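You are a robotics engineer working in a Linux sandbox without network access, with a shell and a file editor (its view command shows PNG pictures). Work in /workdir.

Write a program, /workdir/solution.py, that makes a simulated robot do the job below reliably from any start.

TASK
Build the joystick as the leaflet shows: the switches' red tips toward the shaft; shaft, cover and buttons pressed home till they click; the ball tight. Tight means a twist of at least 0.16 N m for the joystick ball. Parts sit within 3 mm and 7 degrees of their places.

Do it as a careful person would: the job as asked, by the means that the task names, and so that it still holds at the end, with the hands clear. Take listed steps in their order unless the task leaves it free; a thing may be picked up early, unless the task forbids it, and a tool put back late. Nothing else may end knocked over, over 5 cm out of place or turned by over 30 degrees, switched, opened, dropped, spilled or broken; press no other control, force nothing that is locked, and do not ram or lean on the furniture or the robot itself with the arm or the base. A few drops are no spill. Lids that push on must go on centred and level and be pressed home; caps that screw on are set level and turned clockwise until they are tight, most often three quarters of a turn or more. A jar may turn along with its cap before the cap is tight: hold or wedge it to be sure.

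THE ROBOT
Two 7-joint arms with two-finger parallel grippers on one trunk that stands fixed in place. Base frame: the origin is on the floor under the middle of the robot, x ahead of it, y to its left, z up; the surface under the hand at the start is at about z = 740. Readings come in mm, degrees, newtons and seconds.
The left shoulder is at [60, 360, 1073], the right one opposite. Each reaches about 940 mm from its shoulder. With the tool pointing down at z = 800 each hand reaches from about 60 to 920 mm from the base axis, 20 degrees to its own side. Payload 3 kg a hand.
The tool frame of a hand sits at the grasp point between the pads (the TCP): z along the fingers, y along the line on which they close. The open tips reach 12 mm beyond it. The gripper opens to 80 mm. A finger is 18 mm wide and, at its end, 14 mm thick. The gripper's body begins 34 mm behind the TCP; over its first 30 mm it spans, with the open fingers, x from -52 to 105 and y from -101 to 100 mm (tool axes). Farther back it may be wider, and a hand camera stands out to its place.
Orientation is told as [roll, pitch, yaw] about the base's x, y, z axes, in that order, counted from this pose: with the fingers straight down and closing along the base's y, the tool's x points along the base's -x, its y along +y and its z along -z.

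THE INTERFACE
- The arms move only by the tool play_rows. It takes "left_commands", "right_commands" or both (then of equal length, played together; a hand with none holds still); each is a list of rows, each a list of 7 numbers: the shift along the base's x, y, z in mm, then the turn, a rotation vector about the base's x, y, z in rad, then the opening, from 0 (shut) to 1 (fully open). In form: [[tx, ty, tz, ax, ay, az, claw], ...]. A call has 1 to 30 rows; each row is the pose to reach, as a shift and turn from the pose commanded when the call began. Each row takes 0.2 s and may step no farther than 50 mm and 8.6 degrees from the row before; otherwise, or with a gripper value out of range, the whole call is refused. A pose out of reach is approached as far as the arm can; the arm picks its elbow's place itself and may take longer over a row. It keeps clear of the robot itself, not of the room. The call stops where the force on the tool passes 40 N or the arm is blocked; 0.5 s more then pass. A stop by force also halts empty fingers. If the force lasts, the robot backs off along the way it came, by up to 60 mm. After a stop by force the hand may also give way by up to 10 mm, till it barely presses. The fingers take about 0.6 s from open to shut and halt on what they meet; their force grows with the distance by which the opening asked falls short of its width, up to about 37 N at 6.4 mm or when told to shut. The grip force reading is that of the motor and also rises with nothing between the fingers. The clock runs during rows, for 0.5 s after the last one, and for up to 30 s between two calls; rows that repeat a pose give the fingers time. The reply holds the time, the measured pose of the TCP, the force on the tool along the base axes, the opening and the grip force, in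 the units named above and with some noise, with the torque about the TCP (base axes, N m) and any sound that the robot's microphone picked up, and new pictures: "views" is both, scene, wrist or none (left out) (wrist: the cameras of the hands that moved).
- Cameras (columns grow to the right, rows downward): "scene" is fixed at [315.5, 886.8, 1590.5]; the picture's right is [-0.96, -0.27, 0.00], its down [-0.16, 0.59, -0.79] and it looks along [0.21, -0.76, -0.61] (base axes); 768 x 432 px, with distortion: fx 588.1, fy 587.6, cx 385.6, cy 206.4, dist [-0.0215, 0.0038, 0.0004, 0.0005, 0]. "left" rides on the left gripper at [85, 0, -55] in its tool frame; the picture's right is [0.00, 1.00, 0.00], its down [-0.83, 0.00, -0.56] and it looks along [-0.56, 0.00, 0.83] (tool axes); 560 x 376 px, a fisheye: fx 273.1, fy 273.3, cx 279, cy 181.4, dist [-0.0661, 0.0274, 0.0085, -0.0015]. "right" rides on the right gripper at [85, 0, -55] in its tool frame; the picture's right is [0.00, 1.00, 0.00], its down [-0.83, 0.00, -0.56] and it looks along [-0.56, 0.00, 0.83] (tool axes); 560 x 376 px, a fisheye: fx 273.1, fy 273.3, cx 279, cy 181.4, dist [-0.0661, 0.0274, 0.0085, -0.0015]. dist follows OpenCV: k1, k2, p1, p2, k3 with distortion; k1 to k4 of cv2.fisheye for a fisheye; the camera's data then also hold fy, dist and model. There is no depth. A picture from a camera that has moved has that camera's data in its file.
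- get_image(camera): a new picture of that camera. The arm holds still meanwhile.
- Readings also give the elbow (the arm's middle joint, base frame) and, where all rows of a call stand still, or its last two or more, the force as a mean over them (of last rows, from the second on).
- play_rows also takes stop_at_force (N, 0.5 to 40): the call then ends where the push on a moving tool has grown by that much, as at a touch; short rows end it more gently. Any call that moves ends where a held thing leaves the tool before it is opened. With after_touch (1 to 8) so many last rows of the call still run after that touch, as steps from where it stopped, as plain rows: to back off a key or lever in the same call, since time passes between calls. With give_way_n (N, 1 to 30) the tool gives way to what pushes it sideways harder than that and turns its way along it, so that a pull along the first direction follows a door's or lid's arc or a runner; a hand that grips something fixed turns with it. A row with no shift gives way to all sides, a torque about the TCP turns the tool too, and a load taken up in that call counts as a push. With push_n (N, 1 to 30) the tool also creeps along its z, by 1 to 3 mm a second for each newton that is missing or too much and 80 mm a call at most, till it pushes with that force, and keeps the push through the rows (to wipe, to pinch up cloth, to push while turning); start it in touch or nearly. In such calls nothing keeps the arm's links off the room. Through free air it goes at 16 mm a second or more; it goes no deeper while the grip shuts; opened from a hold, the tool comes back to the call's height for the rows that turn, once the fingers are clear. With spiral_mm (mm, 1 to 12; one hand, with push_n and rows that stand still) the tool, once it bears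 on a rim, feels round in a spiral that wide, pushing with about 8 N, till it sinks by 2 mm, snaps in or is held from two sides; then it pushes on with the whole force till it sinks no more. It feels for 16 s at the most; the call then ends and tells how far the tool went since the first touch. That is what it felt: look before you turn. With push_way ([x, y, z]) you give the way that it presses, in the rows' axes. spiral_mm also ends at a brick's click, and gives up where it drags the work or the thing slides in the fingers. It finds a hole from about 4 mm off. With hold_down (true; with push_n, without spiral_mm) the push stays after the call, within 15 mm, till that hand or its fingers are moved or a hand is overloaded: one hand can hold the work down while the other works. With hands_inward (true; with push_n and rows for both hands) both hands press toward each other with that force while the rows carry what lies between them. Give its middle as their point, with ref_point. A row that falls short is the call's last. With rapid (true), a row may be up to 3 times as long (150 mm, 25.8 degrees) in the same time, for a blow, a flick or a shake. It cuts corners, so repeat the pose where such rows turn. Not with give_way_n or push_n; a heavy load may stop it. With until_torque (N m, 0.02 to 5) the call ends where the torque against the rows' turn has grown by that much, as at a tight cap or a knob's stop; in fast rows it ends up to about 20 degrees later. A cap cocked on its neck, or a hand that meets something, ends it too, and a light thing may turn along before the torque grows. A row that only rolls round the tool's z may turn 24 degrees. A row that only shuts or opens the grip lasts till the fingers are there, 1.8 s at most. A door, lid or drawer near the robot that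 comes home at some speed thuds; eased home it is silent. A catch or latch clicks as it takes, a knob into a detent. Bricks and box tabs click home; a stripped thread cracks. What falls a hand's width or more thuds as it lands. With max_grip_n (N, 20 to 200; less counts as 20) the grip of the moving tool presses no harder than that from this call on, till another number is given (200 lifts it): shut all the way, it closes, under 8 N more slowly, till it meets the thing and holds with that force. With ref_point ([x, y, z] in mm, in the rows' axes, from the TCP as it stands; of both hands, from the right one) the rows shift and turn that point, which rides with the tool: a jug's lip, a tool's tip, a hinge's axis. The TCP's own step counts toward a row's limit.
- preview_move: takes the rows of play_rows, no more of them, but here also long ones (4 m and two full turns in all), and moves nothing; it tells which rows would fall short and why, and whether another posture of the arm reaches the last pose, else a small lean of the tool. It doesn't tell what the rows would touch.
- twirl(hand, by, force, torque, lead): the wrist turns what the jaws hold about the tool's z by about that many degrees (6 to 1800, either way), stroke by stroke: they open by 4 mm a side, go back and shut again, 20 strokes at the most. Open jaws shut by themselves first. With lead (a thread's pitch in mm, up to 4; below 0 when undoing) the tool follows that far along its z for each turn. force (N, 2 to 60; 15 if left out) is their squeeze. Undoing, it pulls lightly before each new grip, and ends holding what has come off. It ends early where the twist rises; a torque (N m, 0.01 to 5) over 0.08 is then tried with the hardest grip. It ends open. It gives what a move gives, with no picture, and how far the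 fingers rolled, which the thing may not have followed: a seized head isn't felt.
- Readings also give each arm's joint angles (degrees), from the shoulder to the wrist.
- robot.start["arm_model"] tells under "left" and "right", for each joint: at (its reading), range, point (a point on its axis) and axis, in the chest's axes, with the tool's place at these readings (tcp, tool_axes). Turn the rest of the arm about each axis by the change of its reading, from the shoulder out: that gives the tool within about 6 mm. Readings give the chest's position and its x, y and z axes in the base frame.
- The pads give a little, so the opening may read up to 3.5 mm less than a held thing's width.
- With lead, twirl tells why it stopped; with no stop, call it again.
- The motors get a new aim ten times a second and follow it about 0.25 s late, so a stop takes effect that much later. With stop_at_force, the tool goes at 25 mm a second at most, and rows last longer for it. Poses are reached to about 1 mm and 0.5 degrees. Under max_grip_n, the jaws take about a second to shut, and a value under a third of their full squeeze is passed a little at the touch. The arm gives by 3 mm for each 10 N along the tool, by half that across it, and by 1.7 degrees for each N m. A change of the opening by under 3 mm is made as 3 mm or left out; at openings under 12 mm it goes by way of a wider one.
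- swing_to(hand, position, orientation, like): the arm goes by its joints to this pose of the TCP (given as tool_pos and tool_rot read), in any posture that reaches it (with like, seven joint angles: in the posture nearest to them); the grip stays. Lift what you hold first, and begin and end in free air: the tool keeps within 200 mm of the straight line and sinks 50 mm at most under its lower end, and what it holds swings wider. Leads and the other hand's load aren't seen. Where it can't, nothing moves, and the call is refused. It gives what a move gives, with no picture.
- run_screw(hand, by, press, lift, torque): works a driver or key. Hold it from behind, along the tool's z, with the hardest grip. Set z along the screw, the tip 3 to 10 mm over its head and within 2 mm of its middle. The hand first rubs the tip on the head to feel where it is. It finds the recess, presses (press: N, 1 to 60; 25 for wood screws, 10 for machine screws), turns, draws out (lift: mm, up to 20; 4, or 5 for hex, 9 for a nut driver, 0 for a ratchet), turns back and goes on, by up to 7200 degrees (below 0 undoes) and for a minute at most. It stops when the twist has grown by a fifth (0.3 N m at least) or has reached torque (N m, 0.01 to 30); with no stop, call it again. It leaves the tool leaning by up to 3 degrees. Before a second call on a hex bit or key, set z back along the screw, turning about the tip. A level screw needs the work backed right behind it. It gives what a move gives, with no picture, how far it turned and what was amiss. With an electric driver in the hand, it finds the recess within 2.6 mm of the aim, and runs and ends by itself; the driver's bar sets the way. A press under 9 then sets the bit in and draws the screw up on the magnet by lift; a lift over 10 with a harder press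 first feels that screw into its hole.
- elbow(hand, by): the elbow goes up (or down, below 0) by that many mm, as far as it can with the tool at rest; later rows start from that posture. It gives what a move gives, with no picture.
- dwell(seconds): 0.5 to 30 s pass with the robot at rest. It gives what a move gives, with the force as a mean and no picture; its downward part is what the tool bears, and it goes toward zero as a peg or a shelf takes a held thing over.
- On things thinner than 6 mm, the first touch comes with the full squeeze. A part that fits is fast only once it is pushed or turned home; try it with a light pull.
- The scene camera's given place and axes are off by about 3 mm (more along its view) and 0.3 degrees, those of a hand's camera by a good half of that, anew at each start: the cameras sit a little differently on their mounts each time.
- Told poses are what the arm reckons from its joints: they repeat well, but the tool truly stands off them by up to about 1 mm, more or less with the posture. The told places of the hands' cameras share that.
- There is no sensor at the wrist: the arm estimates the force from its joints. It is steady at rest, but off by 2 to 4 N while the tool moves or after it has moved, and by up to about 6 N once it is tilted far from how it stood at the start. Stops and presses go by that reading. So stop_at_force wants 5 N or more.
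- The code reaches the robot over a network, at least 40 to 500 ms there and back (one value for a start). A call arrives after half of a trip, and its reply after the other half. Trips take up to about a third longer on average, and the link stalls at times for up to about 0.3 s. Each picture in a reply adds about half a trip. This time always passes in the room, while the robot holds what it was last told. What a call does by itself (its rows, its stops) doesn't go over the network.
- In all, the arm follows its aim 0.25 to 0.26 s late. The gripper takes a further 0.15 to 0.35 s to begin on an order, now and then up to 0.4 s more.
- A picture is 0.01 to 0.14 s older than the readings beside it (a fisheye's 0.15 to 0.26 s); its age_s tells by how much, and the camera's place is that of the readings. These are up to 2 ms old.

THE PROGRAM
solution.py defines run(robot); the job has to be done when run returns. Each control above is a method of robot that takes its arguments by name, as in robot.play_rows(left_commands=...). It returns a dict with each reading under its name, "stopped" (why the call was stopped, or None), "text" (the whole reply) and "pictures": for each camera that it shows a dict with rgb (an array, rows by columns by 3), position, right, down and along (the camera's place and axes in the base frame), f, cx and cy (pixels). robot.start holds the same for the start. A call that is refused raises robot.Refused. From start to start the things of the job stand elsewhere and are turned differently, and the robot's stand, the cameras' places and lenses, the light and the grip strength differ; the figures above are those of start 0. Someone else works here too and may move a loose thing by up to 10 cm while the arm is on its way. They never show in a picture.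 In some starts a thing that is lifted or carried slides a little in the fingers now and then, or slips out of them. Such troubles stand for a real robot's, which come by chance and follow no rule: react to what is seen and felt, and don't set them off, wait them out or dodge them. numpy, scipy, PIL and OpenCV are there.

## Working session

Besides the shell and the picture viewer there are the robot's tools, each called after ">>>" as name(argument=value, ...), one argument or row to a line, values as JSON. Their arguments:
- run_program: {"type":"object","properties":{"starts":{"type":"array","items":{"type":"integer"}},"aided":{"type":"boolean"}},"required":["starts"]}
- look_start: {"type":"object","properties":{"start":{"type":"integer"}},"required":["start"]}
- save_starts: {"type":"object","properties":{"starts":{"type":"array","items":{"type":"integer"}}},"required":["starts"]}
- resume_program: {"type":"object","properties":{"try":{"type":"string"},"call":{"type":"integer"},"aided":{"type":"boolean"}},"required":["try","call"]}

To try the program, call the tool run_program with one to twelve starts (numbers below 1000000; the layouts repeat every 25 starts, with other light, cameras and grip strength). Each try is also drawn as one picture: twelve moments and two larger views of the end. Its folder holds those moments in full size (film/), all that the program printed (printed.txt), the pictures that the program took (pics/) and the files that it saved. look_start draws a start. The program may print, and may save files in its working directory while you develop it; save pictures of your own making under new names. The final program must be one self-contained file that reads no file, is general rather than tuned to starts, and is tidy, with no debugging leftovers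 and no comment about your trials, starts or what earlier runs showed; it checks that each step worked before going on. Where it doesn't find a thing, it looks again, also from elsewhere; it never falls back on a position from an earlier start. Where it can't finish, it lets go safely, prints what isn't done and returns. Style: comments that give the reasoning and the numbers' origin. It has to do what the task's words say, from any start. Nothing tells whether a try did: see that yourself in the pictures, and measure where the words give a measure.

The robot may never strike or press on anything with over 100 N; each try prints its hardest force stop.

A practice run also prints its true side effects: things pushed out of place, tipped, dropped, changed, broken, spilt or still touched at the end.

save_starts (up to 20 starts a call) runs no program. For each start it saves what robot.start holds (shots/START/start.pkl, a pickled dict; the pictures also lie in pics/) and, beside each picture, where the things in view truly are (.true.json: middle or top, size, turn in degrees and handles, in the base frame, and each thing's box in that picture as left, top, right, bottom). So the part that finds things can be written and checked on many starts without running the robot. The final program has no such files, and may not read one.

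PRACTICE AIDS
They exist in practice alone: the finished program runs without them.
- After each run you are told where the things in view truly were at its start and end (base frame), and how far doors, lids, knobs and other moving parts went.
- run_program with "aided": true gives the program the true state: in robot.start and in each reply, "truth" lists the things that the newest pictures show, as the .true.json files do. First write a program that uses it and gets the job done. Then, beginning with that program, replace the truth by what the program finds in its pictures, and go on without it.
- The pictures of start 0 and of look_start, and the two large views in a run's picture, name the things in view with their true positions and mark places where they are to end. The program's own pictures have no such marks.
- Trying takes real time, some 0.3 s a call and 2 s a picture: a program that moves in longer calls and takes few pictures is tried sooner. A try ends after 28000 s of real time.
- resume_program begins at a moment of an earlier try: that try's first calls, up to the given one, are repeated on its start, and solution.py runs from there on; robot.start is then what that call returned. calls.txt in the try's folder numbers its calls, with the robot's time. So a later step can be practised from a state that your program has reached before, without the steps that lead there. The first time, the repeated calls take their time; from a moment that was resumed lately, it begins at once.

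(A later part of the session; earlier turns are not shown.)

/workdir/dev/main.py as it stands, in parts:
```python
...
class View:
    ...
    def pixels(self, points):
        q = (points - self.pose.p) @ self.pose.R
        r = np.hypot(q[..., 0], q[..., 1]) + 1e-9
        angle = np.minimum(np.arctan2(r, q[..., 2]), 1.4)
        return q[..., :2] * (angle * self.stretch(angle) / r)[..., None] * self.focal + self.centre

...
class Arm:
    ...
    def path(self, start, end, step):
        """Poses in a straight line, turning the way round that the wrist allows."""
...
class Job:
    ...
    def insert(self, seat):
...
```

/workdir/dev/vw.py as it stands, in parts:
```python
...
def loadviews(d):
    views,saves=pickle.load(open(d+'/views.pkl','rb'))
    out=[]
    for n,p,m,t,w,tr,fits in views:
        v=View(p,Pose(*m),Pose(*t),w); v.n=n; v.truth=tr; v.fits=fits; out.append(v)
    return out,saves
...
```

```bash
cd /workdir && cat src/g_planning.py
```

```text
# -------------------------------------------------------------------------------- planning

EVERY_15, EVERY_30 = tuple(range(0, 360, 15)), tuple(range(0, 360, 30))
LEANS = (0, 10, -10, 20, -20, 30, 40)  # leaning the hand adds up to 130 mm to its reach


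@dataclass
class Grip:
    """How a kind of part is taken. The finger tips end 12 mm below the TCP."""
    height: float  # of the TCP over the part's origin
    width: float  # what the opening reads then: 1 to 2 mm less than the part's size
    opening: float  # on the way down
    turns: tuple = EVERY_15  # of the hand against the part
    floor: float = 2  # the tips stay this far above the part's origin
    lean: float = 0  # the most with which the part can still be seated


GRIPS = {
    # By its ends, and above the walls of the pockets, which are 3.6 mm high.
    SWITCH: Grip(17.5, 26.9, 42, (90, 270)),
    SHAFT: Grip(32, 8.4, 26, lean=20),
    BUSH: Grip(18.5, 18.0, 36),
    # By its collar, which has twelve flats.
    COVER: Grip(51, 38.6, 58, EVERY_30, floor=COVER_Z + 1.5, lean=10),
    # By its flange, so that the tips stay above the cover.
    BUTTON: Grip(32.5, 27.4, 44),
    # By its rim, where that stands out over the ridge of the block.
    WASHER: Grip(10.5, 35.2, 46, floor=-6, lean=30),
    SLEEVE: Grip(17, 14.0, 30),
    BALL: Grip(18.5, 33.3, 50),
}
# A switch whose ends can't be got at is first moved by its sides, or by opposite corners.
SPARE_GRIPS = {SWITCH: [Grip(15, 18.0, 34, (0, 180)), Grip(15, 29.3, 46, (60, 120, 240, 300))]}


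@dataclass(eq=False)
class Seat:
    """A part's place in the finished joystick, in the base's frame."""
    name: str
    kind: Kind
    pose: Pose
    entry: float  # from this far above its place the part is guided by a pocket, hole or the shaft
    # The part is in if the hand comes down to within this of its place. A ledge stops it higher.
    inside: float
    ledge: float = None  # that ledge's height, if a part that has slid could be taken to be on it
    turns: tuple = EVERY_15  # with which it fits
    short: float = 0  # it is let go this far above its place, and slides home
    clicks: bool = False


SHAFT_TOP = SOCKET_Z + 58
COVER_SEAT = 8.5
COLLAR_TOP = COVER_SEAT + COLLAR_Z
# In the order of the leaflet. Each switch is turned so that its red tip points at the shaft.
SEATS = [
    *[Seat(f'switch {n + 1}', SWITCH, upright(yaw=90 * n) @ upright(POCKET_R, 0, BOARD_Z, 90),
           BRACKET_Z - BOARD_Z, 1.3, ledge=4, turns=(0,)) for n in range(4)],
    Seat('shaft', SHAFT, upright(z=SOCKET_Z), 6.5, 4.3, ledge=6.5, turns=(0, 90, 180, 270),
         short=1.5, clicks=True),
    # The gripper's body would meet the shaft's top before the bush is down.
    Seat('bush', BUSH, upright(z=25.3), SHAFT_TOP - 25.3, 20, short=5),
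    Seat('cover', COVER, upright(z=COVER_SEAT), SHAFT_TOP - COVER_SEAT - COVER_Z + 4, 3.8, ledge=6.5,
         turns=(0,), short=1.5, clicks=True),
    *[Seat(f'button {n + 1}', BUTTON, upright(*hole, COVER_SEAT + COVER_Z - 18.5), 18.5, 12,
           short=5, clicks=True) for n, hole in enumerate(HOLES)],
    # The finger tips reach below the washer and meet the collar first.
    Seat('washer', WASHER, upright(z=COLLAR_TOP), SHAFT_TOP - COLLAR_TOP, 9, short=6),
    Seat('sleeve', SLEEVE, upright(z=COLLAR_TOP + 3), SHAFT_TOP - COLLAR_TOP - 3, 7.5, short=1),
    # The ball is set on the end of the thread, and goes 6 mm farther down as it is screwed on.
    Seat('ball', BALL, upright(z=SHAFT_TOP - 1.3), 1.3, np.inf),
]


@dataclass
class Grasp:
    arm: Arm
    thing: Thing
    grip: Grip
    hand: Pose  # the tool's pose in the part's frame
    lean: float
    merit: float
    turn: float = None  # with which the part then goes into its seat


def comfort(arm, tool):
    """Highest where the arm is neither stretched out nor near the end of its wrist's roll."""
    return min(arm.spare_reach(tool), 40) / 40 - max(abs(arm.wrist_roll(tool)) - 110, 0) / 50


def grasps(obstacles, arm, thing, grip):
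    """The ways in which this arm can take the part where it lies, the best first."""
    found = []
    for lean in LEANS:
        tips = 12 * np.cos(np.radians(lean)) + 9.5 * abs(np.sin(np.radians(lean)))
        for yaw in grip.turns:
            hand = Pose(facing(yaw, lean), Z * max(grip.height, grip.floor + tips))
            tool = thing.pose @ hand
            # The map leaves the part out, but the camera must not come down on it or the table.
            if arm.reaches(tool) and (hand @ (114, 0, -42))[2] > max(grip.floor, 0) + 10:
                room = obstacles.hand_room(tool, grip.opening, grip.width)
                if room:
                    found.append(Grasp(arm, thing, grip, hand, abs(lean),
                                       2 * np.sqrt(room) + comfort(arm, tool) - abs(lean) / 10))
    return sorted(found, key=lambda grasp: -grasp.merit)


def release_opening(grip):
    return grip.width + 9


def best_turn(bench, obstacles, arm, seat, held, start):
    """The turn with which the part is best put into its seat, or None if there is no room."""
    grip, options = GRIPS[seat.kind], []
    for angle in seat.turns:
        tool = bench.base.pose @ seat.pose @ upright(z=seat.short + 3, yaw=angle) @ held.inverse
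        if arm.reaches(tool):
            room = obstacles.hand_room(tool, release_opening(grip), grip.width)
            effort = abs(arm.wrist_roll(tool) - arm.wrist_roll(start)) / 300
            if room:
                options.append((2 * np.sqrt(room) + comfort(arm, tool) - effort, angle))
    return max(options)[1] if options else None


def direct_grasp(bench, arm, thing, seat):
    """The best grasp with which the part can be taken and seated in one go, or None."""
    # The shaft passes between the fingers, with more room than a map of heights can show.
    grip = GRIPS[thing.kind]
    obstacles = Obstacles(bench, [thing, *(t for t in bench.things if t.kind is SHAFT and t.seated)])
    for grasp in grasps(Obstacles(bench, [thing]), arm, thing, grip):
        if grasp.lean <= grip.lean:
            tool = thing.pose @ grasp.hand
            grasp.turn = best_turn(bench, obstacles, arm, seat, grasp.hand.inverse, tool)
            if grasp.turn is not None and arm.confirms(tool + Z * 60, tool):
                return grasp
    return None


def free_place(bench, arm, thing, held, grip, taker):
    """A pose on the mat at which this arm can put the part down, and from which `taker` can
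    take it with its hand upright. Places near where it lies come first."""
    obstacles, kind = Obstacles(bench, [thing]), thing.kind
    blocked = (obstacles.heights[0] > bench.table + 2) | ~bench.mat
    free = cv2.distanceTransform(np.uint8(~blocked), cv2.DIST_L2, 3)
    foot = kind.skin[kind.skin[:, 2] == kind.skin[:, 2].min()]
    final, options = GRIPS[kind], []
    for cell in np.argwhere(free[::15, ::15] > 25) * 15:
        for yaw in EVERY_30:
            pose = upright(*(bench.corner + cell), bench.table, yaw)
            tool = pose @ held.inverse
            retake = Pose(facing(0), pose.p + Z * final.height)
            if arm.reaches(tool) and taker.spare_reach(retake) > 20:
                gap = free[bench.cells(pose @ foot)].min()
                if gap > 8:
                    options.append((min(gap, 45) / 10 + comfort(arm, tool)
                                    - apart(pose.p, thing.pose.p) / 150, pose))
    for _, pose in sorted(options, key=lambda option: -option[0])[:300]:
        if obstacles.hand_room(pose @ held.inverse, release_opening(grip)) > 2:
            retakes = (pose @ Pose(facing(yaw), Z * final.height) for yaw in final.turns)
            if any(taker.reaches(tool) and obstacles.hand_room(tool, final.opening) > 2
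                   for tool in retakes) and arm.confirms(pose @ held.inverse):
                return pose
    return None


def carried_points(arm):
    points = hand_skin(round(arm.width), 8)
    return np.vstack([points, arm.held.pose @ arm.held.kind.skin[::3]]) if arm.held else points


def clear_above(bench, arm, tool):
    """The pose, raised as far as it takes to be well clear of everything."""
    return tool + Z * max(0, Obstacles(bench).rise(tool @ carried_points(arm)) + 8)


def route(bench, arm, goal):
    """Way points to the goal: up, across and down, no higher than need be. Where turning on the
    way would swing the hand over something tall, it turns before, after, or over the base."""
    obstacles, start, points, options = Obstacles(bench), arm.aim, carried_points(arm), []
    # Someone may have moved a small part into the way, so longer trips stay above them all.
    small = [top for thing in bench.things if not thing.seated
             and (top := (thing.pose @ thing.kind.skin)[:, 2].max()) < bench.table + 40]
    floor = max(small, default=bench.table) + 5 if apart(start.p, goal.p) > 60 else bench.table

    def least_height(pose):
        swept = pose @ points
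        return pose.p[2] + max(obstacles.rise(swept) + 8, floor - swept[:, 2].min())

    for via in (None, start.p, goal.p, bench.base.middle):
        stops = [start, goal] if via is None else [start, Pose(start.R, via), Pose(goal.R, via), goal]
        stops = [Pose(stop.R, (*stop.p[:2], goal.p[2])) for stop in stops]
        if all(arm.reaches(stop) for stop in stops[1:-1]):
            z = max(least_height(pose) for a, b in zip(stops, stops[1:]) for pose in arm.path(a, b, 15))
            options.append((max(z, goal.p[2]) + 40 * (via is not None), z, stops))
    _, z, stops = min(options, key=lambda option: option[0])
    cruise = max(z, goal.p[2])
    levels = [(stops[0], max(z, start.p[2]))]
    if arm.held:
        # A part that slips out should not fall far: the hand stays low as long as it can.
        way, low = arm.path(stops[0], stops[1], 15), max(least_height(stops[0]), start.p[2])
        free = next((n for n, pose in enumerate(way) if least_height(pose) > low + 2), len(way))
        if free > 3 and cruise > low + 15:
            levels = [(stops[0], low), (way[free - 1], low), (way[free - 1], cruise)]
    levels += [(stop, cruise) for stop in stops[1:]]
    first, *rest = [Pose(stop.R, (*stop.p[:2], height)) for stop, height in levels]
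    return [first, *(pose if arm.spare_reach(pose) > 0 else arm.within_reach(pose) for pose in rest), goal]
```

```bash
cd /workdir && cat src/h_job.py; cat dev/tail.py dev/build.sh dev/sub.py dev/vw.py dev/util.py
```

```text
# --------------------------------------------------------------------------------- the job

TABLE_GUESS = 740  # from the data sheet; the true height is felt with the finger tips
TIGHT = 0.16  # N m, as the task asks
BALL_TORQUE = 0.3  # where screwing stops: on the move, the wrist's reading is off by 0.1 or so

# Camera places over the base's middle, and the hand's lean there.
SURVEY = ([((-120, y, 310), 20) for y in (240, 90, -80, -230)]
          + [((-20, y, 280), 2) for y in (-150, 0, 150)])


class Job:
    def __init__(self, robot):
        self.robot = robot
        self.left, self.right = Arm(robot, 'left'), Arm(robot, 'right')
        self.bench = None
        self.done = []

    # ---- getting about

    def travel(self, arm, goal):
        other = self.left if arm is self.right else self.right
        if apart(other.aim.p, other.parking.p) > 20:
            for pose in route(self.bench, other, other.parking):
                other.move(pose)
        for pose in route(self.bench, arm, goal):
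            arm.move(pose)

    def tuck_elbow(self):
        self.travel(self.right, REST)
        self.right.swing(REST, TUCKED)

    def look_from(self, camera, lean):
        """A picture from high above the table."""
        arm, R = self.right, facing(0, lean)
        arm.move(arm.within_reach(Pose(R, camera - R @ CAMERA)))
        return arm.look()

    def look_round(self, point):
        """Pictures of a place from four sides."""
        arm, views = self.right, []
        self.tuck_elbow()
        for yaw in (170, 80, -10, -100):
            R = facing(bearing(point - arm.shoulder) + yaw)
            self.travel(arm, clear_above(self.bench, arm, arm.within_reach(Pose(R, point + Z * 65))))
            views.append(arm.look())
        return views

    def look_down(self, arm, tool, height):
        """A picture of the place that `tool` is over, from `height` above that pose. The hand
        steps aside so that the camera looks down steeply: then a fault in height matters little."""
        aside = unit(tool.R[:, 0] * (1, 1, 0)) * np.clip(40 - (tool.R @ CAMERA)[:2] @ unit(tool.R[:2, 0]), -45, 0)
        self.travel(arm, clear_above(self.bench, arm, arm.within_reach(tool + aside + Z * height)))
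        return arm.look()

    # ---- finding

    def find_base(self):
        for camera in ((480, -180, 1120), (520, 50, 1120), (620, -250, 1100), (420, -330, 1120)):
            found = notice(self.look_from(np.array(camera), 12), [BASE], TABLE_GUESS)
            if found:
                return max(found, key=lambda thing: thing.score)
        raise Trouble('the base is not to be seen')

    def set_up(self):
        """Finds the base, the camera's true place on the hand, the parts and the table's height."""
        arm = self.right
        self.left.move(self.left.parking)
        arm.move(REST)
        arm.swing(REST, TUCKED)
        base = self.find_base()
        views, heading = [], bearing(base.pose.p - arm.shoulder)
        for yaw in (-100, -10, 80, 170):
            R = facing(heading + yaw)
            pose = arm.within_reach(Pose(R, base.pose.p + Z * 115 + R @ (-45, 0, 0)))
            if not views:
                arm.move(pose + Z * 60)
            arm.move(pose)
            views.append(arm.look())
        arm.mount, pose = calibrate(views, base.pose)
        self.bench = Bench(Thing(BASE, pose, seated=True))
        self.survey()
        rise = self.feel_board() - BOARD_Z - self.bench.table
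        self.bench.table += rise
        for thing in self.bench.things:
            thing.pose += Z * rise
        arm.mount, self.bench.base.pose = calibrate(views, self.bench.base.pose)

    def feel_board(self):
        """The height of the base's board, by touching its bare end."""
        arm, obstacles = self.right, Obstacles(self.bench)
        spot = self.bench.base.pose @ (62, 0, BOARD_Z + 12)
        tools = [Pose(facing(yaw), spot) for yaw in EVERY_15]
        tool = max((tool for tool in tools if arm.reaches(tool)),
                   key=lambda tool: obstacles.hand_room(tool + Z * 6, 0) + comfort(arm, tool))
        arm.set_opening(0)
        self.travel(arm, tool + Z * 25)
        if not arm.lower(tool + Z * -20, force=6, step=1.6):
            raise Trouble('the base is not where it was seen')
        return arm.tool.p[2] - 12

    def survey(self):
        """Looks over the whole table, and finds all loose parts anew."""
        bench, arm = self.bench, self.right
        arm.move(Pose(arm.aim.R, (*arm.aim.p[:2], max(arm.aim.p[2], bench.table + 200))))
        arm.set_opening(WIDE)
        middle = bench.base.middle * (1, 1, 0) + Z * bench.table
        views = [self.look_from(middle + place, lean) for place, lean in SURVEY]
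        built = [thing for thing in bench.things if thing.seated]
        kinds = [kind for kind in LOOSE_KINDS if sum(t.kind is kind for t in built) < kind.count]
        bench.things = choose(identify(views, kinds, bench.table), built)
        bench.map_clutter(views)

    def find_again(self, views, thing, reaches=(7, 5, 3, 2, 1.5)):
        """Fits a part close up, where it was last seen."""
        others = [other for other in self.bench.things
                  if other is not thing and apart(other.middle, thing.middle) < 150]
        seen = refit(views, thing, 0.5, reaches, others)
        trace('again', seen, thing)
        if seen.score < SURE:
            raise Trouble(f'the {thing.kind.name} is no longer where it was')
        thing.pose = seen.pose

    # ---- taking

    def pick(self, grasp):
        arm, thing, grip, bench = grasp.arm, grasp.thing, grasp.grip, self.bench
        blocks = bench.loose(BLOCK) if thing.kind in (SHAFT, WASHER) else []
        views = [self.look_down(arm, thing.pose @ grasp.hand, 75)]
        arm.set_opening(grip.opening)
        self.find_again(views, thing)
        self.travel(arm, thing.pose @ grasp.hand + Z * (thing.kind.skin[:, 2].max() - grip.height + 12 + 25))
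        views.append(arm.look())
        self.find_again(views, thing, (4, 3, 2, 1.5))
        tool = thing.pose @ grasp.hand
        for block in blocks:
            # The shaft's square foot is out of sight, but its hole is square with the block.
            self.find_again(views, block)
            thing.pose = upright(*thing.pose.p, block.pose.yaw)
        arm.move(Pose(tool.R, (*tool.p[:2], arm.aim.p[2])))
        if arm.lower(tool, step=4):
            raise Trouble(f'the fingers met something on their way to the {thing.kind.name}')
        arm.set_opening(0)
        if abs(arm.width - grip.width) > 3:
            arm.set_opening(grip.opening)
            raise Trouble(f'the fingers did not close on the {thing.kind.name} as they should')
        held = arm.tool.inverse @ thing.pose
        # Closing, the fingers draw the part to their middle and square its flats with themselves.
        if thing.kind.symmetry:
            held.R = grasp.hand.inverse.R
        held.p[1] = 0
        arm.held = Thing(thing.kind, held)
        bench.things.remove(thing)

    def let_go(self, arm, opening):
        """Opens the fingers and rises clear of the part, which is returned."""
        thing = Thing(arm.held.kind, arm.tool @ arm.held.pose)
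        arm.held = None
        arm.set_opening(opening)
        self.bench.things.append(thing)
        top = (thing.pose @ thing.kind.skin)[:, 2].max()
        arm.move(arm.aim + Z * max(top + 25 - arm.aim.p[2], 15))
        return thing

    def put_down(self, arm, pose, grip):
        tool = pose @ arm.held.pose.inverse
        self.travel(arm, tool + Z * 10)
        arm.lower(tool + Z * -4, force=6, step=2)
        thing = self.let_go(arm, release_opening(grip))
        thing.pose = upright(*thing.pose.p[:2], self.bench.table, thing.pose.yaw)

    def ways_to_take(self, thing, without=()):
        """All grasps of a part, if the things in `without` were gone: by its usual grip first."""
        obstacles = Obstacles(self.bench, [thing, *without])
        for grip in (GRIPS[thing.kind], *SPARE_GRIPS.get(thing.kind, [])):
            for arm in (self.right, self.left):
                ways = ((grasp, thing.pose @ grasp.hand) for grasp in grasps(obstacles, arm, thing, grip))
                yield from islice((grasp for grasp, tool in ways if arm.confirms(tool + Z * 60, tool)), 3)

    def fetch(self, thing):
        """Moves a part to where the right hand can take it properly. Returns whether it could."""
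        for grasp in self.ways_to_take(thing):
            place = free_place(self.bench, grasp.arm, thing, grasp.hand.inverse, grasp.grip, self.right)
            if place:
                trace('fetch', grasp.arm.side, thing, grasp.lean, place.p)
                self.pick(grasp)
                self.put_down(grasp.arm, place, grasp.grip)
                self.tuck_elbow()
                return True
        return False

    def make_room(self, thing):
        """Moves a neighbour that keeps the fingers from a part. Returns whether it could."""
        if any(self.ways_to_take(thing)):
            return False
        near = sorted((other for other in self.bench.things if other is not thing and not other.seated
                       and other.kind not in (BLOCK, SHAFT) and apart(other.middle, thing.middle) < 200),
                      key=lambda other: apart(other.middle, thing.middle))
        return any(any(self.ways_to_take(thing, [other])) and self.fetch(other) for other in near)

    def gather(self):
        """Small parts far behind the base can be reached only with the hand leaning over it, so
        they are brought nearer while the base is still flat. The tall ones go first."""
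        for kind in (BALL, BUTTON, BUSH, SLEEVE, SWITCH):
            for thing in self.bench.loose(kind):
                tool = Pose(facing(0), thing.pose.p + Z * GRIPS[kind].height)
                if max(arm.spare_reach(tool) for arm in (self.left, self.right)) < 5:
                    self.fetch(thing)

    def choose_grasp(self, seat):
        """How the right hand is to take a part for the seat. It is fetched first if need be."""
        for _ in range(4):
            things = self.bench.loose(seat.kind)
            if not things:
                raise Trouble(f'no loose {seat.kind.name} is to be seen')
            options = [direct_grasp(self.bench, self.right, thing, seat) for thing in things]
            if any(options):
                return max(filter(None, options), key=lambda grasp: grasp.merit)
            if not any(map(self.fetch, things)) and not any(map(self.make_room, things)):
                break
        raise Trouble(f'there is no way to get at the {seat.kind.name}')

    # ---- seating

    def track_base(self, views):
        """Fits the base again, or the cover once that is on: a touch may have shifted it.
        Returns whether it is still there."""
        bench = self.bench
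        anchor = next((t for t in bench.things if t.kind is COVER and t.seated), bench.base)
        others = [thing for thing in bench.things if thing.seated and thing not in (anchor, bench.base)]
        seen = refit(views, anchor, 0.3, (6, 4, 3, 2, 1.5), others)
        trace('base', seen, anchor)
        if seen.score > SURE:
            bench.move_base(seen.pose @ anchor.pose.inverse @ bench.base.pose)
        return seen.score > SURE

    def feel_in(self, seat, home):
        """Lowers the part into its seat, where the hand is at `home`. Returns whether it went in."""
        arm, aim, inside = self.right, home, seat.inside

        def touch(pose, rise):
            if rise:
                arm.move(Pose(pose.R, (*arm.aim.p[:2], arm.tool.p[2] + rise)))
            arm.move(Pose(pose.R, (*pose.p[:2], arm.aim.p[2])))
            arm.lower(pose + Z * -3, step=2)
            trace('gap', arm.tool.p - home.p)
            return arm.tool.p[2] - home.p[2]

        for attempt in range(4):
            if touch(aim, 6 * bool(attempt)) < inside:
                return True
            # The hand lands up to 1 mm off its aim, which is more than the play of the fits.
            aim = aim + -0.7 * (arm.tool.p - home.p) * (1, 1, 0)
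            if attempt == 0 and seat.ledge:
                # A part that has slid down in the fingers stops high even in its seat. A touch
                # that is surely on the ledge tells how far it has slid.
                inside += max(touch(home + 3 * home.R[:, 1], seat.ledge + 2.5) - seat.ledge, 0)
        arm.play([arm.aim] * 3, push_n=10, spiral_mm=2.5, push_way=[0, 0, -1])
        arm.aim = arm.tool
        arm.lower(arm.aim + Z * (home.p[2] - 3 - arm.aim.p[2]), step=2)
        trace('gap', arm.tool.p - home.p)
        return arm.tool.p[2] - home.p[2] < inside

    def click_home(self, seat, clicks):
        """Presses till a click is heard. The fits give at about 25 N; a call stops at 40."""
        arm = self.right
        for force in (28, 37, 37):
            arm.press(force)
            if arm.clicks > clicks:
                return
            # A part that is wedged askew straightens itself when the fingers let go of it.
            arm.set_opening(release_opening(GRIPS[seat.kind]))
            arm.set_opening(0)
        raise Trouble(f'the {seat.name} does not click')

    def insert(self, seat):
        arm, bench = self.right, self.bench
        self.tuck_elbow()
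        grasp = self.choose_grasp(seat)

        def tool(height):
            held = arm.held.pose if arm.held else grasp.hand.inverse
            return bench.base.pose @ seat.pose @ upright(z=height, yaw=grasp.turn) @ held.inverse

        # Seen from the posture in which the part will go in, the arm's own faults cancel out.
        views = [self.look_down(arm, tool(0), 60)]
        self.track_base(views)
        self.pick(grasp)
        clicks = arm.clicks
        for _ in range(3):
            self.travel(arm, tool(seat.entry + 10))
            views.append(arm.look())
            self.track_base(views)
            if self.feel_in(seat, tool(0)):
                break
            arm.move(Pose(arm.aim.R, (*arm.aim.p[:2], tool(seat.entry + 10).p[2])))
            views = [self.look_down(arm, tool(seat.entry), 35)]
            self.track_base(views)
        else:
            raise Trouble(f'the {seat.name} does not go in')
        if seat.clicks:
            self.click_home(seat, clicks)
            trace('pressed', arm.tool.p - tool(0).p, arm.clicks - clicks)
        if seat.kind is BALL:
            self.screw_on()
        thing = self.let_go(arm, release_opening(GRIPS[seat.kind]))
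        thing.pose, thing.seated = bench.base.pose @ seat.pose + Z * -6.2 * (seat.kind is BALL), True
        views = [self.look_down(arm, Pose(arm.aim.R, tool0(arm, thing)), 70)]
        self.track_base(views)
        others = [other for other in bench.things if other.seated and other is not thing]
        trace('seated', refit(views, thing, 0, others=others), thing)

    def screw_on(self):
        arm = self.right
        for _ in range(8):  # six turns bring the ball down
            arm.note(self.robot.twirl(hand=arm.side, by=720, force=20, torque=BALL_TORQUE, lead=1.0))
            arm.aim, arm.opening = arm.tool, arm.width
            if arm.reply['stopped'] and self.twist_held() >= TIGHT:
                return
        raise Trouble('the ball does not get tight')

    def twist_held(self):
        """Twists the ball a little at a time, as far as the pads hold or up to BALL_TORQUE.
        Pushing down keeps the base from turning along. The twist is how much the reading, which
        is steady at rest, falls when the fingers open."""
        arm = self.right

        def reading():
            arm.settle()
            return arm.reply['right_moment'][2]

        arm.set_opening(0)
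        arm.play([arm.aim] * 3, push_n=10)
        slack = reading()
        for _ in range(6):
            arm.play([arm.aim.stepped(np.r_[0, 0, 0, -Z * np.radians(2)], arm.aim.p)] * 2, push_n=10)
            if (twisted := reading()) > slack + BALL_TORQUE:
                break
        arm.aim = arm.tool
        arm.set_opening(release_opening(GRIPS[BALL]))
        trace('note', 'twist %.2f %.2f %d' % (twisted - reading(), twisted - slack, _))
        return twisted - reading()

    def recover(self):
        """Frees the hands, and finds out where everything is now."""
        for arm in (self.left, self.right):
            arm.move(arm.aim + Z * max(0, self.bench.table + 130 - arm.aim.p[2]))
            if arm.held:
                raise Trouble('still holding')
        self.tuck_elbow()
        self.survey()

    def persist(self, name, step, *arguments):
        """Does a step, and after any trouble sorts things out and tries it anew."""
        for attempt in range(6):
            try:
                if attempt:
                    self.recover()
                return step(*arguments)
            except Trouble as trouble:
                print(f'{name}: {trouble}')
        raise Trouble(f'giving up on the {name}')

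    def install(self, seat):
        self.persist(seat.name, self.insert, seat)
        self.done.append(seat)

    def build(self):
        self.set_up()
        self.persist('far parts', self.gather)
        for seat in SEATS:
            self.install(seat)
        self.travel(self.right, REST)


def tool0(arm, thing):
    return thing.pose.p + Z * GRIPS[thing.kind].height


def run(robot):
    job = Job(robot)
    try:
        job.build()
        print('The joystick is built.')
    except Trouble as trouble:
        print(f'Stopped: {trouble}. Not done:', ', '.join(s.name for s in SEATS if s not in job.done))


# ---- debugging tail
import builtins, pickle, time, traceback
_f = open('log.txt', 'w'); _views = []; _state = {'clock': 0}
def print(*a):
    builtins.print(*a, file=_f, flush=True)
def _s(a):
    if isinstance(a, Thing): return f'{a.kind.name}({a.pose.p[0]:.1f},{a.pose.p[1]:.1f},{a.pose.p[2]:.1f} y{a.pose.yaw:.1f} t{a.pose.tilt:.1f} s{a.score:.2f})'
    if isinstance(a, np.ndarray): return str(a.round(2).tolist())
    if isinstance(a, (float, np.floating)): return f'{a:.2f}'
    return str(a)
def trace(tag, *a):
    if len(a) >= 2 and isinstance(a[0], Thing) and isinstance(a[1], Thing):
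        ax = a[2] if len(a) > 2 else np.eye(3)
        d = a[1].pose.step_to(a[0].pose); d[:3] = a[0].middle - a[1].middle
        print(f' {_state["clock"]:.0f} v{len(_views)-1} {tag}', _s(a[0]), 'd', _s(d[:3] @ ax), _s(np.degrees(d[3:] @ ax).round(1)))
        if _views: _views[-1][-1].append((tag, a[0].kind.name, a[0].pose.R, a[0].pose.p, a[0].score))
    else: print(f' {_state["clock"]:.0f} v{len(_views)-1} {tag}', *map(_s, a))
class _Spy:
    def __init__(s, robot): s.r = robot; s.n = 0; s.start = robot.start; s.Refused = robot.Refused
    def __getattr__(s, name):
        def call(**k):
            r = getattr(s.r, name)(**k); s.n += 1
            _state['clock'] = r.get('clock', _state['clock'])
            extra = [l for l in r['text'].split('\n') if l.startswith(('heard', 'fingers', 'strokes'))]
            if name == 'dwell': pass
            elif name != 'get_image':
                side = k.get('hand') or ('left' if 'left_commands' in k else 'right')
                builtins.print(s.n, name, side[0], r.get('clock'), r.get(side + '_tool_pos'), r.get(side + '_tool_rot'), r.get(side + '_width'), r.get(side + '_contact_force'), r.get(side + '_moment'), 'E', r.get(side + '_elbow'), r.get(side + '_joint angles'), {a: b for a, b in k.items() if 'commands' not in a and a != 'views'}, r['stopped'], extra, file=_c, flush=True)
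                if extra or (r['stopped'] and 'changed by as much' not in r['stopped']): print(f'   #{s.n}', name, (r['stopped'] or '')[:150], *extra)
            elif r.get('truth'): _state['truth'] = r['truth']
            return r
        return call
_c = open('calls.log', 'w')
_look = Arm.look
def _look2(self):
    self.settle()
    picture = self.robot.get_image(camera=self.side)['pictures'][self.side]
    _views.append((self.robot.n, picture, (self.mount.R, self.mount.p), (self.tool.R, self.tool.p), self.width, _state.get('truth'), []))
    return View(picture, self.mount, self.tool, self.width, self.held)
Arm.look = _look2
_install = Job.install
def _install2(self, seat):
    print(f'== {seat.name} #{self.robot.n} t={_state["clock"]:.0f}')
    b = self.bench
    _state.setdefault('saves', {})[self.robot.n] = dict(seat=seat.name, table=b.table, corner=b.corner, clutter=b.clutter[::2, ::2].astype(np.float16), mat=b.mat[::2, ::2], things=[(t.kind.name, t.pose.R, t.pose.p, t.seated) for t in b.things], mount=(self.right.mount.R, self.right.mount.p))
    _install(self, seat)
Job.install = _install2
_run = run
def run(robot):
    t0 = time.time()
    try: _run(_Spy(robot))
    except Exception: print(traceback.format_exc())
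    print(f'clock {_state["clock"]:.0f} real {time.time() - t0:.0f} cpu {time.process_time():.0f}')
    pickle.dump((_views, _state.get('saves')), open('views.pkl', 'wb'))
    builtins.print(''.join(open('log.txt').readlines()[-2:]))
#!/bin/bash
cd /workdir; cat src/[a-y]_*.py > dev/main.py; cat dev/main.py dev/tail.py > solution.py
def sub(p,a,b,n=1):
    s=open(p).read(); assert a in s,(p,a[:60]); open(p,'w').write(s.replace(a,b) if n==0 else s.replace(a,b,n))
def between(p,a,b,new):
    s=open(p).read(); i=s.index(a); j=s.index(b,i) if b else len(s); open(p,'w').write(s[:i]+new+s[j:])
A,B,C,D,E,F,G,H=['/workdir/src/'+n+'.py' for n in ('a_geometry','b_parts','c_vision','d_finding','e_arm','f_bench','g_planning','h_job')]
T='/workdir/dev/tail.py'
"""usage: vw.py rundir out.png sc n1 n2 ... : draws the fits of the given views"""
import sys; sys.path.insert(0,'/workdir/dev')
from util import *
def loadviews(d):
    views,saves=pickle.load(open(d+'/views.pkl','rb'))
    out=[]
    for n,p,m,t,w,tr,fits in views:
        v=View(p,Pose(*m),Pose(*t),w); v.n=n; v.truth=tr; v.fits=fits; out.append(v)
    return out,saves
KINDS={k.name:k for k in (*LOOSE_KINDS,BASE)}
if __name__=='__main__':
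    V,_=loadviews(sys.argv[1]); ims=[]
    for a in sys.argv[4:]:
        full=a.endswith('f'); i=int(a.rstrip('f')); v=V[i]
        th=[Thing(KINDS[f[1]],Pose(f[2],f[3])) for f in v.fits if f[1] in KINDS]
        ims.append(draw(v,th,float(sys.argv[3]) if not full else 1,full=full or not th,label=f'v{i}'))
    cv2.imwrite(sys.argv[2],mont(ims) if 0 else np.hstack([np.pad(im,((0,max(i.shape[0] for i in ims)-im.shape[0]),(0,4),(0,0))) for im in ims]))
import sys,pickle,json; sys.path.insert(0,'/workdir/dev')
from main import *
from mont import mont
CAMPOSE=Pose(np.array([[0,1,0],[-0.827,0,-0.562],[-0.562,0,0.827]]).T,(85,0,-55))
u_,_,v_=np.linalg.svd(CAMPOSE.R); CAMPOSE.R=u_@v_
def mkview(p,mount=Pose(),w=80):
    v=View(p,mount,None,w); v.tool=v.told@CAMPOSE.inverse; return v
def draw(v,things,sc=3,pad=25,others=(),full=False,label=''):
    uvs=[];oks=[]
    for t in things:
        P,uv,n,tn=v.outline(t.kind,t.pose); s=v.shows(P,others); uvs.append(uv); oks.append(s)
    uv=np.vstack(uvs) if uvs else np.zeros((0,2)); ok=np.concatenate(oks) if oks else []
    if full: lo=np.array([0,0]); hi=np.array([560,376])
    else: lo=np.clip(uv.min(0)-pad,0,(540,356)).astype(int); hi=np.clip(uv.max(0)+pad,(20,20),(560,376)).astype(int)
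    im=cv2.resize(v.rgb[lo[1]:hi[1],lo[0]:hi[0],::-1].astype(np.uint8),None,fx=sc,fy=sc,interpolation=cv2.INTER_CUBIC)
    for u,o in zip(uv,ok): cv2.circle(im,tuple(np.round((u-lo+0.5)*sc-0.5).astype(int).tolist()),1 if sc>1.5 else 0,(255,255,0) if o else (255,0,255),-1)
    if label: cv2.putText(im,label,(3,12),0,0.4,(255,255,255))
    return im
def ps(t): return f'{t.kind.name} ({t.pose.p[0]:.2f},{t.pose.p[1]:.2f},{t.pose.p[2]:.2f}) yaw {t.pose.yaw:.1f} tilt {t.pose.tilt:.1f} s={t.score:.2f}'
NAMES={'micro switch':SWITCH,'centring bush':BUSH,'dust washer':WASHER,'shaft sleeve':SLEEVE,'joystick shaft':SHAFT,'joystick cover':COVER,'fire button':BUTTON,'joystick ball':BALL,'joystick base':BASE,'parts block':BLOCK}
def truths(ts):
    d={}
    for t in ts:
        if t['name'] in NAMES:
            k=NAMES[t['name']]; R=turn(Z,t['yaw']); p=np.array(t['centre'])-R@k.middle
            d[(k.name,tuple(t['centre']))]=Thing(k,Pose(R,p))
    return list(d.values())
def loadsurvey(d):
    log=pickle.load(open(d+'/log.pkl','rb'))
    V={n:View(p,Pose(),Pose(R,t),w) for n,p,R,t,w,_ in log}
    return V,truths([t for l in log for t in l[5]])
import glob
SURV=['runs/012_start1']+sorted(glob.glob('runs/013_*'))
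```

```bash
cd /workdir && cat dev/gallery.py; grep -h "DROP" runs/027_*/log.txt | cut -c1-150 | sort | awk '{$1="";$2="";print}' | sort | head -120
```

```text
def _run(robot):
    rng = np.random.default_rng(int(abs(sum(robot.start['pictures']['right']['position'])) * 1000) % 100000 + 1)
    job = Job(robot); job.set_up(); job.persist('far', job.gather)
    stage = rng.choice([0, 1, 2], p=[0.35, 0.25, 0.4])
    n = [int(rng.integers(1, 3)), 5, 7][stage]
    for seat in SEATS[:n]: job.install(seat)
    todo = [SEATS[n:5], SEATS[5:7], SEATS[7:]][stage]
    arm = job.right; gallery = []
    names = {SWITCH: 'micro switch', BUSH: 'centring bush', WASHER: 'dust washer', SLEEVE: 'shaft sleeve', SHAFT: 'joystick shaft', COVER: 'joystick cover', BUTTON: 'fire button', BALL: 'joystick ball'}
    used = []
    for seat in todo:
        def take():
            job.tuck_elbow()
            keep = job.bench.things
            job.bench.things = [t for t in keep if not any(apart(t.middle, u) < 12 and t.kind is k for k, u in used)]
            grasp = job.choose_grasp(seat); job.pick(grasp); return grasp
        try: grasp = job.persist(seat.name, take)
        except Trouble as e: print('skip', e); continue
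        goal = job.bench.base.pose @ seat.pose @ upright(z=seat.entry + 10, yaw=grasp.turn) @ arm.held.pose.inverse
        way = route(job.bench, arm, goal)
        poses = [p for a, b in zip([arm.aim] + way, way) for p in arm.path(a, b, 20)]
        d = np.array([apart(p.p, goal.p) for p in poses]); want = rng.uniform(15, 95)
        k = max(int(np.argmax(d < want)), 4)
        try:
            arm.play(poses[:max(k - 6, 1)])
            rows = arm.rows(poses[max(k - 6, 1):k + 1]); 
            for r in rows['right_commands'][-3:]: r[6] = min(1, (arm.width + 14) / 80)
            arm.opening = arm.width + 14; arm.held = None
            arm.note(robot.play_rows(**rows, views='none')); arm.aim = arm.tool
        except Trouble as e: print('real', e)
        at = arm.tool.p.copy()
        arm.move(arm.aim + Z * 60); robot.dwell(seconds=3)
        i0 = len(_views); job.tuck_elbow(); job.survey()
        truth = {(tuple(t['centre']), t['tilt'], t['yaw']) for v in _views[i0:] for t in v[5] if t['name'] == names[seat.kind]}
        truth = [t for t in truth if not any(np.allclose(t[0], u, atol=2) for _, u in used)]
        if seat.kind is SWITCH: truth = [t for t in truth if not any(x.seated and x.kind is SWITCH and np.linalg.norm(x.middle - t[0]) < 3 for x in job.bench.things)]
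        if not truth: print('LOST', seat.name); continue
        t = min(truth, key=lambda t: apart(t[0], at)); used.append((seat.kind, np.array(t[0])))
        i1 = len(_views)
        try: job.look_round(np.array(t[0]))
        except Trouble as e: print('look', e)
        print('DROP', seat.name, at.round(), t)
        _state.setdefault('saves', {})[('drop', len(used))] = dict(kind=seat.kind.name, at=at, truth=t, i=(i0, i1, len(_views)), table=job.bench.table, corner=job.bench.corner, clutter=job.bench.clutter[::2, ::2].astype(np.float16), mat=job.bench.mat[::2, ::2], things=[(t.kind.name, t.pose.R, t.pose.p, t.seated) for t in job.bench.things], call=robot.n, mount=(arm.mount.R, arm.mount.p))
  1 [ 681. -140. 865.] ((819.0, -231.0, 754.0), 0, -159.0)
  1 [ 696. -163. 865.] ((678.0, -138.0, 798.0), 0, -93.0)
  2 [ 592. -172. 797.] ((534.0, -150.0, 745.0), 180, 71.0)
  2 [ 623. -186. 796.] ((608.0, -179.0, 745.0), 0, -20.0)
  2 [ 640. -122. 796.] ((572.0, -171.0, 745.0), 180, -6.0)
  2 [ 640. -166. 831.] ((573.0, -157.0, 754.0), 81, 91.0)
  2 [ 748. -113. 796.] ((768.0, -130.0, 763.0), 166, 51.0)
  3 [ 611. -183. 796.] ((528.0, -180.0, 745.0), 0, 52.0)
  3 [ 656. -201. 795.] ((721.0, -210.0, 745.0), 180, 51.0)
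  3 [ 678. -118. 798.] ((676.0, -165.0, 760.0), 0, 165.0)
  3 [ 690. -195. 796.] ((712.0, -231.0, 762.0), 22, -162.0)
  3 [ 738. -138. 794.] ((744.0, -184.0, 760.0), 0, 157.0)
  3 [ 774. -258. 795.] ((806.0, -288.0, 745.0), 0, -104.0)
  4 [ 619. -241. 834.] ((630.0, -263.0, 760.0), 0, -81.0)
  4 [ 630. -221. 796.] ((611.0, -243.0, 745.0), 0, -135.0)
  4 [ 633. -254. 795.] ((655.0, -286.0, 760.0), 0, -81.0)
  4 [ 683. -183. 798.] ((673.0, -142.0, 745.0), 0, -47.0)
  4 [625. -95. 797.] ((610.0, -92.0, 745.0), 0, -129.0)
  4 [659. -30. 796.] ((652.0, -15.0, 745.0), 0, 12.0)
  [ 595. -176. 796.] ((569.0, -230.0, 750.0), 90, 155.0)
  [ 626. -297. 816.] ((553.0, -334.0, 749.0), 102, 12.0)
  [ 636. -218. 818.] ((689.0, -276.0, 757.0), 118, 172.0)
  [ 665. -132. 883.] ((711.0, -136.0, 776.0), 15, -25.0)
  [ 669. -289. 818.] ((681.0, -368.0, 749.0), 102, 131.0)
  [ 670. -119. 851.] ((549.0, -163.0, 756.0), 120, 2.0)
  [ 671. -122. 850.] ((660.0, -152.0, 792.0), 18, -2.0)
  [ 674. -134. 844.] ((640.0, -148.0, 785.0), 180, 133.0)
  [ 689. -145. 844.] ((695.0, -183.0, 785.0), 0, -14.0)
  [ 693. -122. 849.] ((712.0, -148.0, 790.0), 0, -91.0)
  [ 698. -106. 851.] ((725.0, -107.0, 800.0), 0, -29.0)
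  [ 713. -140. 882.] ((702.0, -118.0, 776.0), 10, -99.0)
  [ 718. -212. 796.] ((747.0, -215.0, 747.0), 0, 166.0)
  [ 724. -143. 797.] ((746.0, -113.0, 747.0), 0, 92.0)
  [ 725. -127. 818.] ((798.0, -112.0, 749.0), 102, 140.0)
  [ 735. -288. 817.] ((741.0, -328.0, 787.0), 0, -29.0)
  [ 741. -117. 818.] ((724.0, -171.0, 764.0), 102, -44.0)
  [629. -77. 883.] ((648.0, -73.0, 790.0), 27, -35.0)
```

```bash
cd /workdir && cat dev/drops.py dev/mover.py dev/summ.py; for d in runs/023_* runs/026_*; do grep -H "slipped" $d/log.txt | grep -v "#" | cut -c1-120; done
```

```text
import sys,re,ast,numpy as np
for d in sys.argv[1:]:
    L=[]
    for l in open(d+'/calls.log'):
        m=re.match(r'(\d+) (\w+) (\w) ([\d.]+) (\[.*?\]) (\[.*?\]) ([\d.]+)',l)
        if m: L.append((int(m[1]),float(m[4]),np.array(ast.literal_eval(m[5])),float(m[7]),l))
    for i,c in enumerate(L):
        if 'left the tool' in c[4]:
            j=i-1
            while L[j-1][3]-L[j][3]<1.5: j-=1
            dist=sum(np.linalg.norm(L[k+1][2]-L[k][2]) for k in range(j,i))
            print(d[5:],'#',c[0],'w',L[j][3],'calls',i-j,'dt %.1f'%(c[1]-L[j][1]),'dist %.0f'%dist,'rise %.0f'%(c[2][2]-L[j][2][2]),re.search(r'row \d+',c[4])[0],'thud' if 'thud' in c[4] else '')
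import sys; sys.path.insert(0,'/workdir/dev')
from vw import *
for d in sys.argv[1:]:
    V,_=loadviews(d); last={}
    for i,v in enumerate(V):
        for t in v.truth or []:
            if t['name'] in ('micro switch','fire button') or t['name'].startswith('white kit'): continue
            k=t['name']; c=np.array(t['centre'])
            if k in last and np.linalg.norm(c-last[k][0])>12 and abs(c[2]-last[k][0][2])<2 and v.tool is not None and apart(c,v.tool.p)>6:
                print(d[5:],k,last[k][0],'->',c,'views',last[k][1],i,'hand',V[last[k][1]].tool.p,v.tool.p)
            last[k]=(c,i)
"""compact summary of runs: per seat the number of touches, spirals, clicks, seated score, troubles"""
import sys,re
for d in sys.argv[1:]:
    out=[];cur=None
    for l in open(d+'/log.txt'):
        l=l.rstrip()
        if l.startswith('=='):
            w=l.split(); out.append('| '+w[1][:3]+(w[2] if w[2].isdigit() else ''))
        elif ' gap ' in l: out.append('%.0f'%float(l.split(',')[-1].strip(' ]')) if abs(float(l.split(',')[-1].strip(' ]')))>9 else '%.1f'%float(l.split(',')[-1].strip(' ]')))
        elif 'it sank' in l or 'spiral' in l: out.append('SP')
        elif ' pressed ' in l: out.append('p%s/%s'%(l.split(',')[-1].split(']')[0].strip()[:4],l.split()[-1]))
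        elif ' seated ' in l: out.append('s'+re.search(r' s(\d\.\d\d)',l)[1].lstrip('0'))
        elif ' fetch ' in l: out.append('F'+l.split()[3][0]+l.split()[4][:3])
        elif ' base ' in l and float(re.search(r' s(\d\.\d\d)',l)[1])<0.55: out.append('B'+re.search(r' s(\d\.\d\d)',l)[1][1:])
        elif ' twirl ' in l: out.append('tw'+re.search(r'rolled: ([-\d]+)',l)[1] if 'rolled' in l else l)
        elif re.match(r' \d+ v\d+ note',l): out.append('['+l.split('note',1)[1].strip()[:60]+']')
        elif l.startswith(('   #',' ')) or l.startswith(('The joy','clock','SKIP')): continue
        else: out.append('<<'+l[:int(90)]+'>>')
    print(d[5:],' '.join(out))
runs/023_start16/log.txt:cover: the cover slipped out of the fingers
runs/023_start18/log.txt:bush: the bush slipped out of the fingers
runs/026_start0/log.txt:switch 1: the switch slipped out of the fingers
runs/026_start0/log.txt:shaft: the shaft slipped out of the fingers
runs/026_start15/log.txt:cover: the cover slipped out of the fingers
runs/026_start23/log.txt:washer: the washer slipped out of the fingers
runs/026_start5/log.txt:bush: the bush slipped out of the fingers
```

```bash
cd /workdir && python dev/drops.py runs/02[0-7]_* 2>/dev/null | head -30; for d in runs/023_start16 runs/023_start18 runs/026_start0 runs/026_start15 runs/026_start23 runs/026_start5; do echo $d; grep -B3 "left the tool" $d/calls.log | cut -c1-110; done
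```

```text
021_start1 # 100 w 26.7 calls 2 dt 3.8 dist 103 rise 38 row 6 
021_start1 # 155 w 26.7 calls 1 dt 2.0 dist 38 rise 38 row 4 
021_start1 # 190 w 26.7 calls 2 dt 4.5 dist 114 rise 38 row 10 
021_start26 # 117 w 26.9 calls 2 dt 3.9 dist 79 rise 39 row 6 
022_start0 # 209 w 27.2 calls 2 dt 4.5 dist 153 rise 44 row 10 
022_start0 # 506 w 27.2 calls 2 dt 3.7 dist 104 rise 39 row 6 
022_start1 # 88 w 27.0 calls 3 dt 8.0 dist 290 rise 27 row 10 
022_start1 # 301 w 7.8 calls 1 dt 0.6 dist 1 rise -1 row 1 
022_start26 # 186 w 27.0 calls 2 dt 3.8 dist 87 rise 35 row 5 
022_start26 # 382 w 15.0 calls 7 dt 11.3 dist 312 rise 10 row 1 
022_start4 # 69 w 15.0 calls 2 dt 2.8 dist 69 rise 36 row 4 
022_start4 # 188 w 27.2 calls 2 dt 4.4 dist 161 rise 45 row 10 
023_start16 # 263 w 40.9 calls 1 dt 4.1 dist 38 rise 38 row 4 
023_start18 # 224 w 17.3 calls 2 dt 5.6 dist 98 rise 38 row 5 
026_start0 # 66 w 26.9 calls 2 dt 2.7 dist 65 rise 38 row 3 
026_start0 # 268 w 4.2 calls 2 dt 5.1 dist 26 rise -26 row 11 
026_start15 # 348 w 41.0 calls 1 dt 1.8 dist 56 rise 56 row 5 
026_start23 # 394 w 34.1 calls 2 dt 4.3 dist 145 rise 28 row 8 
026_start5 # 214 w 17.7 calls 2 dt 2.5 dist 79 rise 37 row 4 
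027_start28 # 133 w 26.7 calls 1 dt 1.5 dist 38 rise 38 row 4 
runs/023_start16
256 play_rows r 483.6 [788.9, 9.9, 824.8] [0.0, -10.0, 33.5] 57.8 [-1.0, -1.8, -1.6] [0.2, -0.13, 0.09] E [333
259 play_rows r 489.0 [788.7, 10.3, 791.8] [0.0, -9.9, 33.5] 57.8 [-1.8, -0.2, 1.5] [-0.01, -0.27, 0.08] E [33
260 play_rows r 491.1 [788.6, 10.3, 791.7] [0.0, -9.9, 33.5] 40.9 [-1.9, -0.3, 1.9] [0.04, -0.2, 0.12] E [337.
263 play_rows r 495.2 [788.7, 10.8, 829.5] [-0.1, -9.9, 33.5] 0.0 [-0.1, 0.1, 1.4] [-0.06, -0.12, 0.13] E [332
runs/023_start18
219 play_rows r 420.2 [520.2, -307.9, 759.1] [0.0, 0.0, -0.1] 36.2 [0.8, -0.3, 1.5] [0.12, -0.03, 0.06] E [257
220 play_rows r 422.2 [520.2, -307.9, 759.2] [0.0, 0.0, 0.2] 17.3 [1.0, -0.6, 1.5] [0.16, 0.01, 0.1] E [257.1,
223 play_rows r 426.1 [520.0, -308.0, 796.6] [-0.1, 0.0, 0.2] 17.3 [1.0, -1.1, -0.5] [0.15, 0.04, 0.0] E [229.
224 play_rows r 427.8 [557.9, -260.5, 796.8] [-0.2, 0.1, 0.2] 0.0 [1.2, -1.1, 1.0] [0.1, 0.1, -0.02] E [239.9,
runs/026_start0
63 play_rows r 119.8 [748.8, -156.9, 757.6] [0.1, 0.1, 139.2] 42.0 [-1.6, -0.5, -0.6] [0.06, -0.21, 0.05] E [3
64 play_rows r 121.5 [748.8, -156.9, 757.5] [0.1, 0.1, 138.7] 26.9 [-1.9, -0.7, -0.8] [0.03, -0.25, 0.06] E [3
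65 play_rows r 123.0 [748.3, -156.7, 795.5] [0.1, 0.1, 138.7] 26.9 [-2.3, 0.1, -0.9] [-0.11, -0.4, 0.05] E [34
66 play_rows r 124.2 [721.6, -152.1, 795.6] [-0.1, 0.1, 127.7] 0.0 [-1.7, 0.9, -0.4] [-0.01, -0.2, -0.08] E [3
--
263 play_rows r 459.0 [721.2, -264.6, 817.1] [0.1, 0.1, 0.1] 8.4 [-1.9, 0.1, -1.4] [-0.04, -0.25, 0.03] E [312
264 play_rows r 462.9 [630.0, -105.7, 817.4] [-0.1, 0.1, 108.6] 4.2 [-0.4, -0.7, 1.3] [0.0, -0.19, 0.03] E [27
265 play_rows r 463.7 [630.2, -105.2, 810.6] [-0.1, 0.0, 108.6] 4.2 [-1.4, 0.4, 2.4] [-0.11, -0.15, 0.04] E [2
268 play_rows r 468.0 [629.9, -105.3, 791.6] [-0.1, 0.0, 108.6] 0.0 [-0.5, 1.7, 0.0] [-0.2, -0.11, 0.03] E [28
runs/026_start15
343 play_rows r 538.5 [811.6, 37.0, 825.6] [-0.1, -20.0, 24.9] 57.8 [1.4, 0.2, 0.4] [-0.1, -0.05, 0.2] E [331.
346 play_rows r 542.7 [811.2, 36.8, 791.9] [-0.1, -19.9, 24.9] 57.8 [1.3, 1.2, 1.7] [-0.34, -0.09, 0.24] E [33
347 play_rows r 544.2 [811.2, 36.7, 791.8] [0.0, -19.9, 24.9] 41.0 [1.6, 1.4, 1.8] [-0.46, -0.08, 0.13] E [335
348 play_rows r 546.0 [811.4, 37.0, 848.1] [-0.1, -20.0, 24.9] 0.0 [3.2, 0.0, 0.2] [-0.29, 0.08, 0.07] E [329.
runs/026_start23
391 play_rows r 737.6 [739.4, -456.8, 762.8] [-0.1, -0.1, 29.9] 46.2 [-0.8, 1.1, 0.8] [-0.09, 0.01, 0.04] E [3
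392 play_rows r 739.7 [739.4, -456.7, 762.7] [-0.1, -0.1, 29.9] 34.1 [-0.8, 1.2, 0.8] [-0.11, 0.01, 0.05] E [3
393 play_rows r 741.5 [739.4, -456.1, 790.8] [-0.1, -0.1, 29.9] 34.1 [-2.4, 0.1, 0.5] [-0.04, -0.06, -0.23] E 
394 play_rows r 744.0 [736.0, -338.9, 791.1] [-0.2, 0.0, 64.6] 0.0 [-1.9, 0.2, -0.1] [-0.01, -0.14, -0.02] E [
runs/026_start5
211 play_rows r 308.1 [446.8, -421.9, 758.6] [0.1, 0.1, 0.2] 36.3 [-0.1, 1.2, -0.7] [0.03, -0.14, 0.1] E [252.
212 play_rows r 309.7 [446.8, -421.8, 758.7] [0.1, 0.1, -0.3] 17.7 [0.7, 0.3, 0.6] [0.11, -0.05, 0.11] E [252.
213 play_rows r 311.1 [446.4, -422.1, 796.7] [0.1, 0.1, -0.3] 17.7 [0.1, 0.5, -0.9] [0.11, -0.22, 0.09] E [213
214 play_rows r 312.2 [472.5, -390.2, 795.8] [0.0, 0.4, 4.0] 0.0 [1.0, -0.4, -0.8] [0.16, -0.24, 0.08] E [221.
```

```bash
cd /workdir && cat > dev/g1.py <<'EOF'
import sys; sys.path.insert(0,'/workdir/dev')
from vw import *
import glob
def gallery():
    out=[]
    for d in sorted(glob.glob('runs/027_*')):
        try: V,S=loadviews(d)
        except Exception as e: continue
        for k,s in S.items():
            if isinstance(k,tuple): out.append((d,k,s,V))
    return out
if __name__=='__main__':
    ims=[]
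    for d,k,s,V in gallery():
        c=np.array(s['truth'][0]); 
        if s['truth'][1]==0: continue
        row=[]
        for v in V[s['i'][1]:s['i'][2]][:4:2]:
            u=v.pixels(c).astype(int); R=60
            im=np.pad(v.rgb,((R,R),(R,R),(0,0)))[max(u[1],0):max(u[1],0)+2*R,max(u[0],0):max(u[0],0)+2*R,::-1].astype(np.uint8)
            im=cv2.resize(im,(180,180),interpolation=cv2.INTER_CUBIC); row.append(im)
        if len(row)<2: continue
        im=np.hstack(row); cv2.putText(im,f"{d[-2:]} {s['kind']} t{s['truth'][1]} z{c[2]:.0f}",(2,12),0,0.45,(255,255,255)); ims.append(im)
    while len(ims)%4: ims.append(ims[0]*0)
    cv2.imwrite('/tmp/g1.png',np.vstack([np.hstack(ims[i:i+4]) for i in range(0,len(ims),4)]))
EOF
python dev/g1.py
```

```text
bash:  6408 Killed                     python dev/g1.py
```

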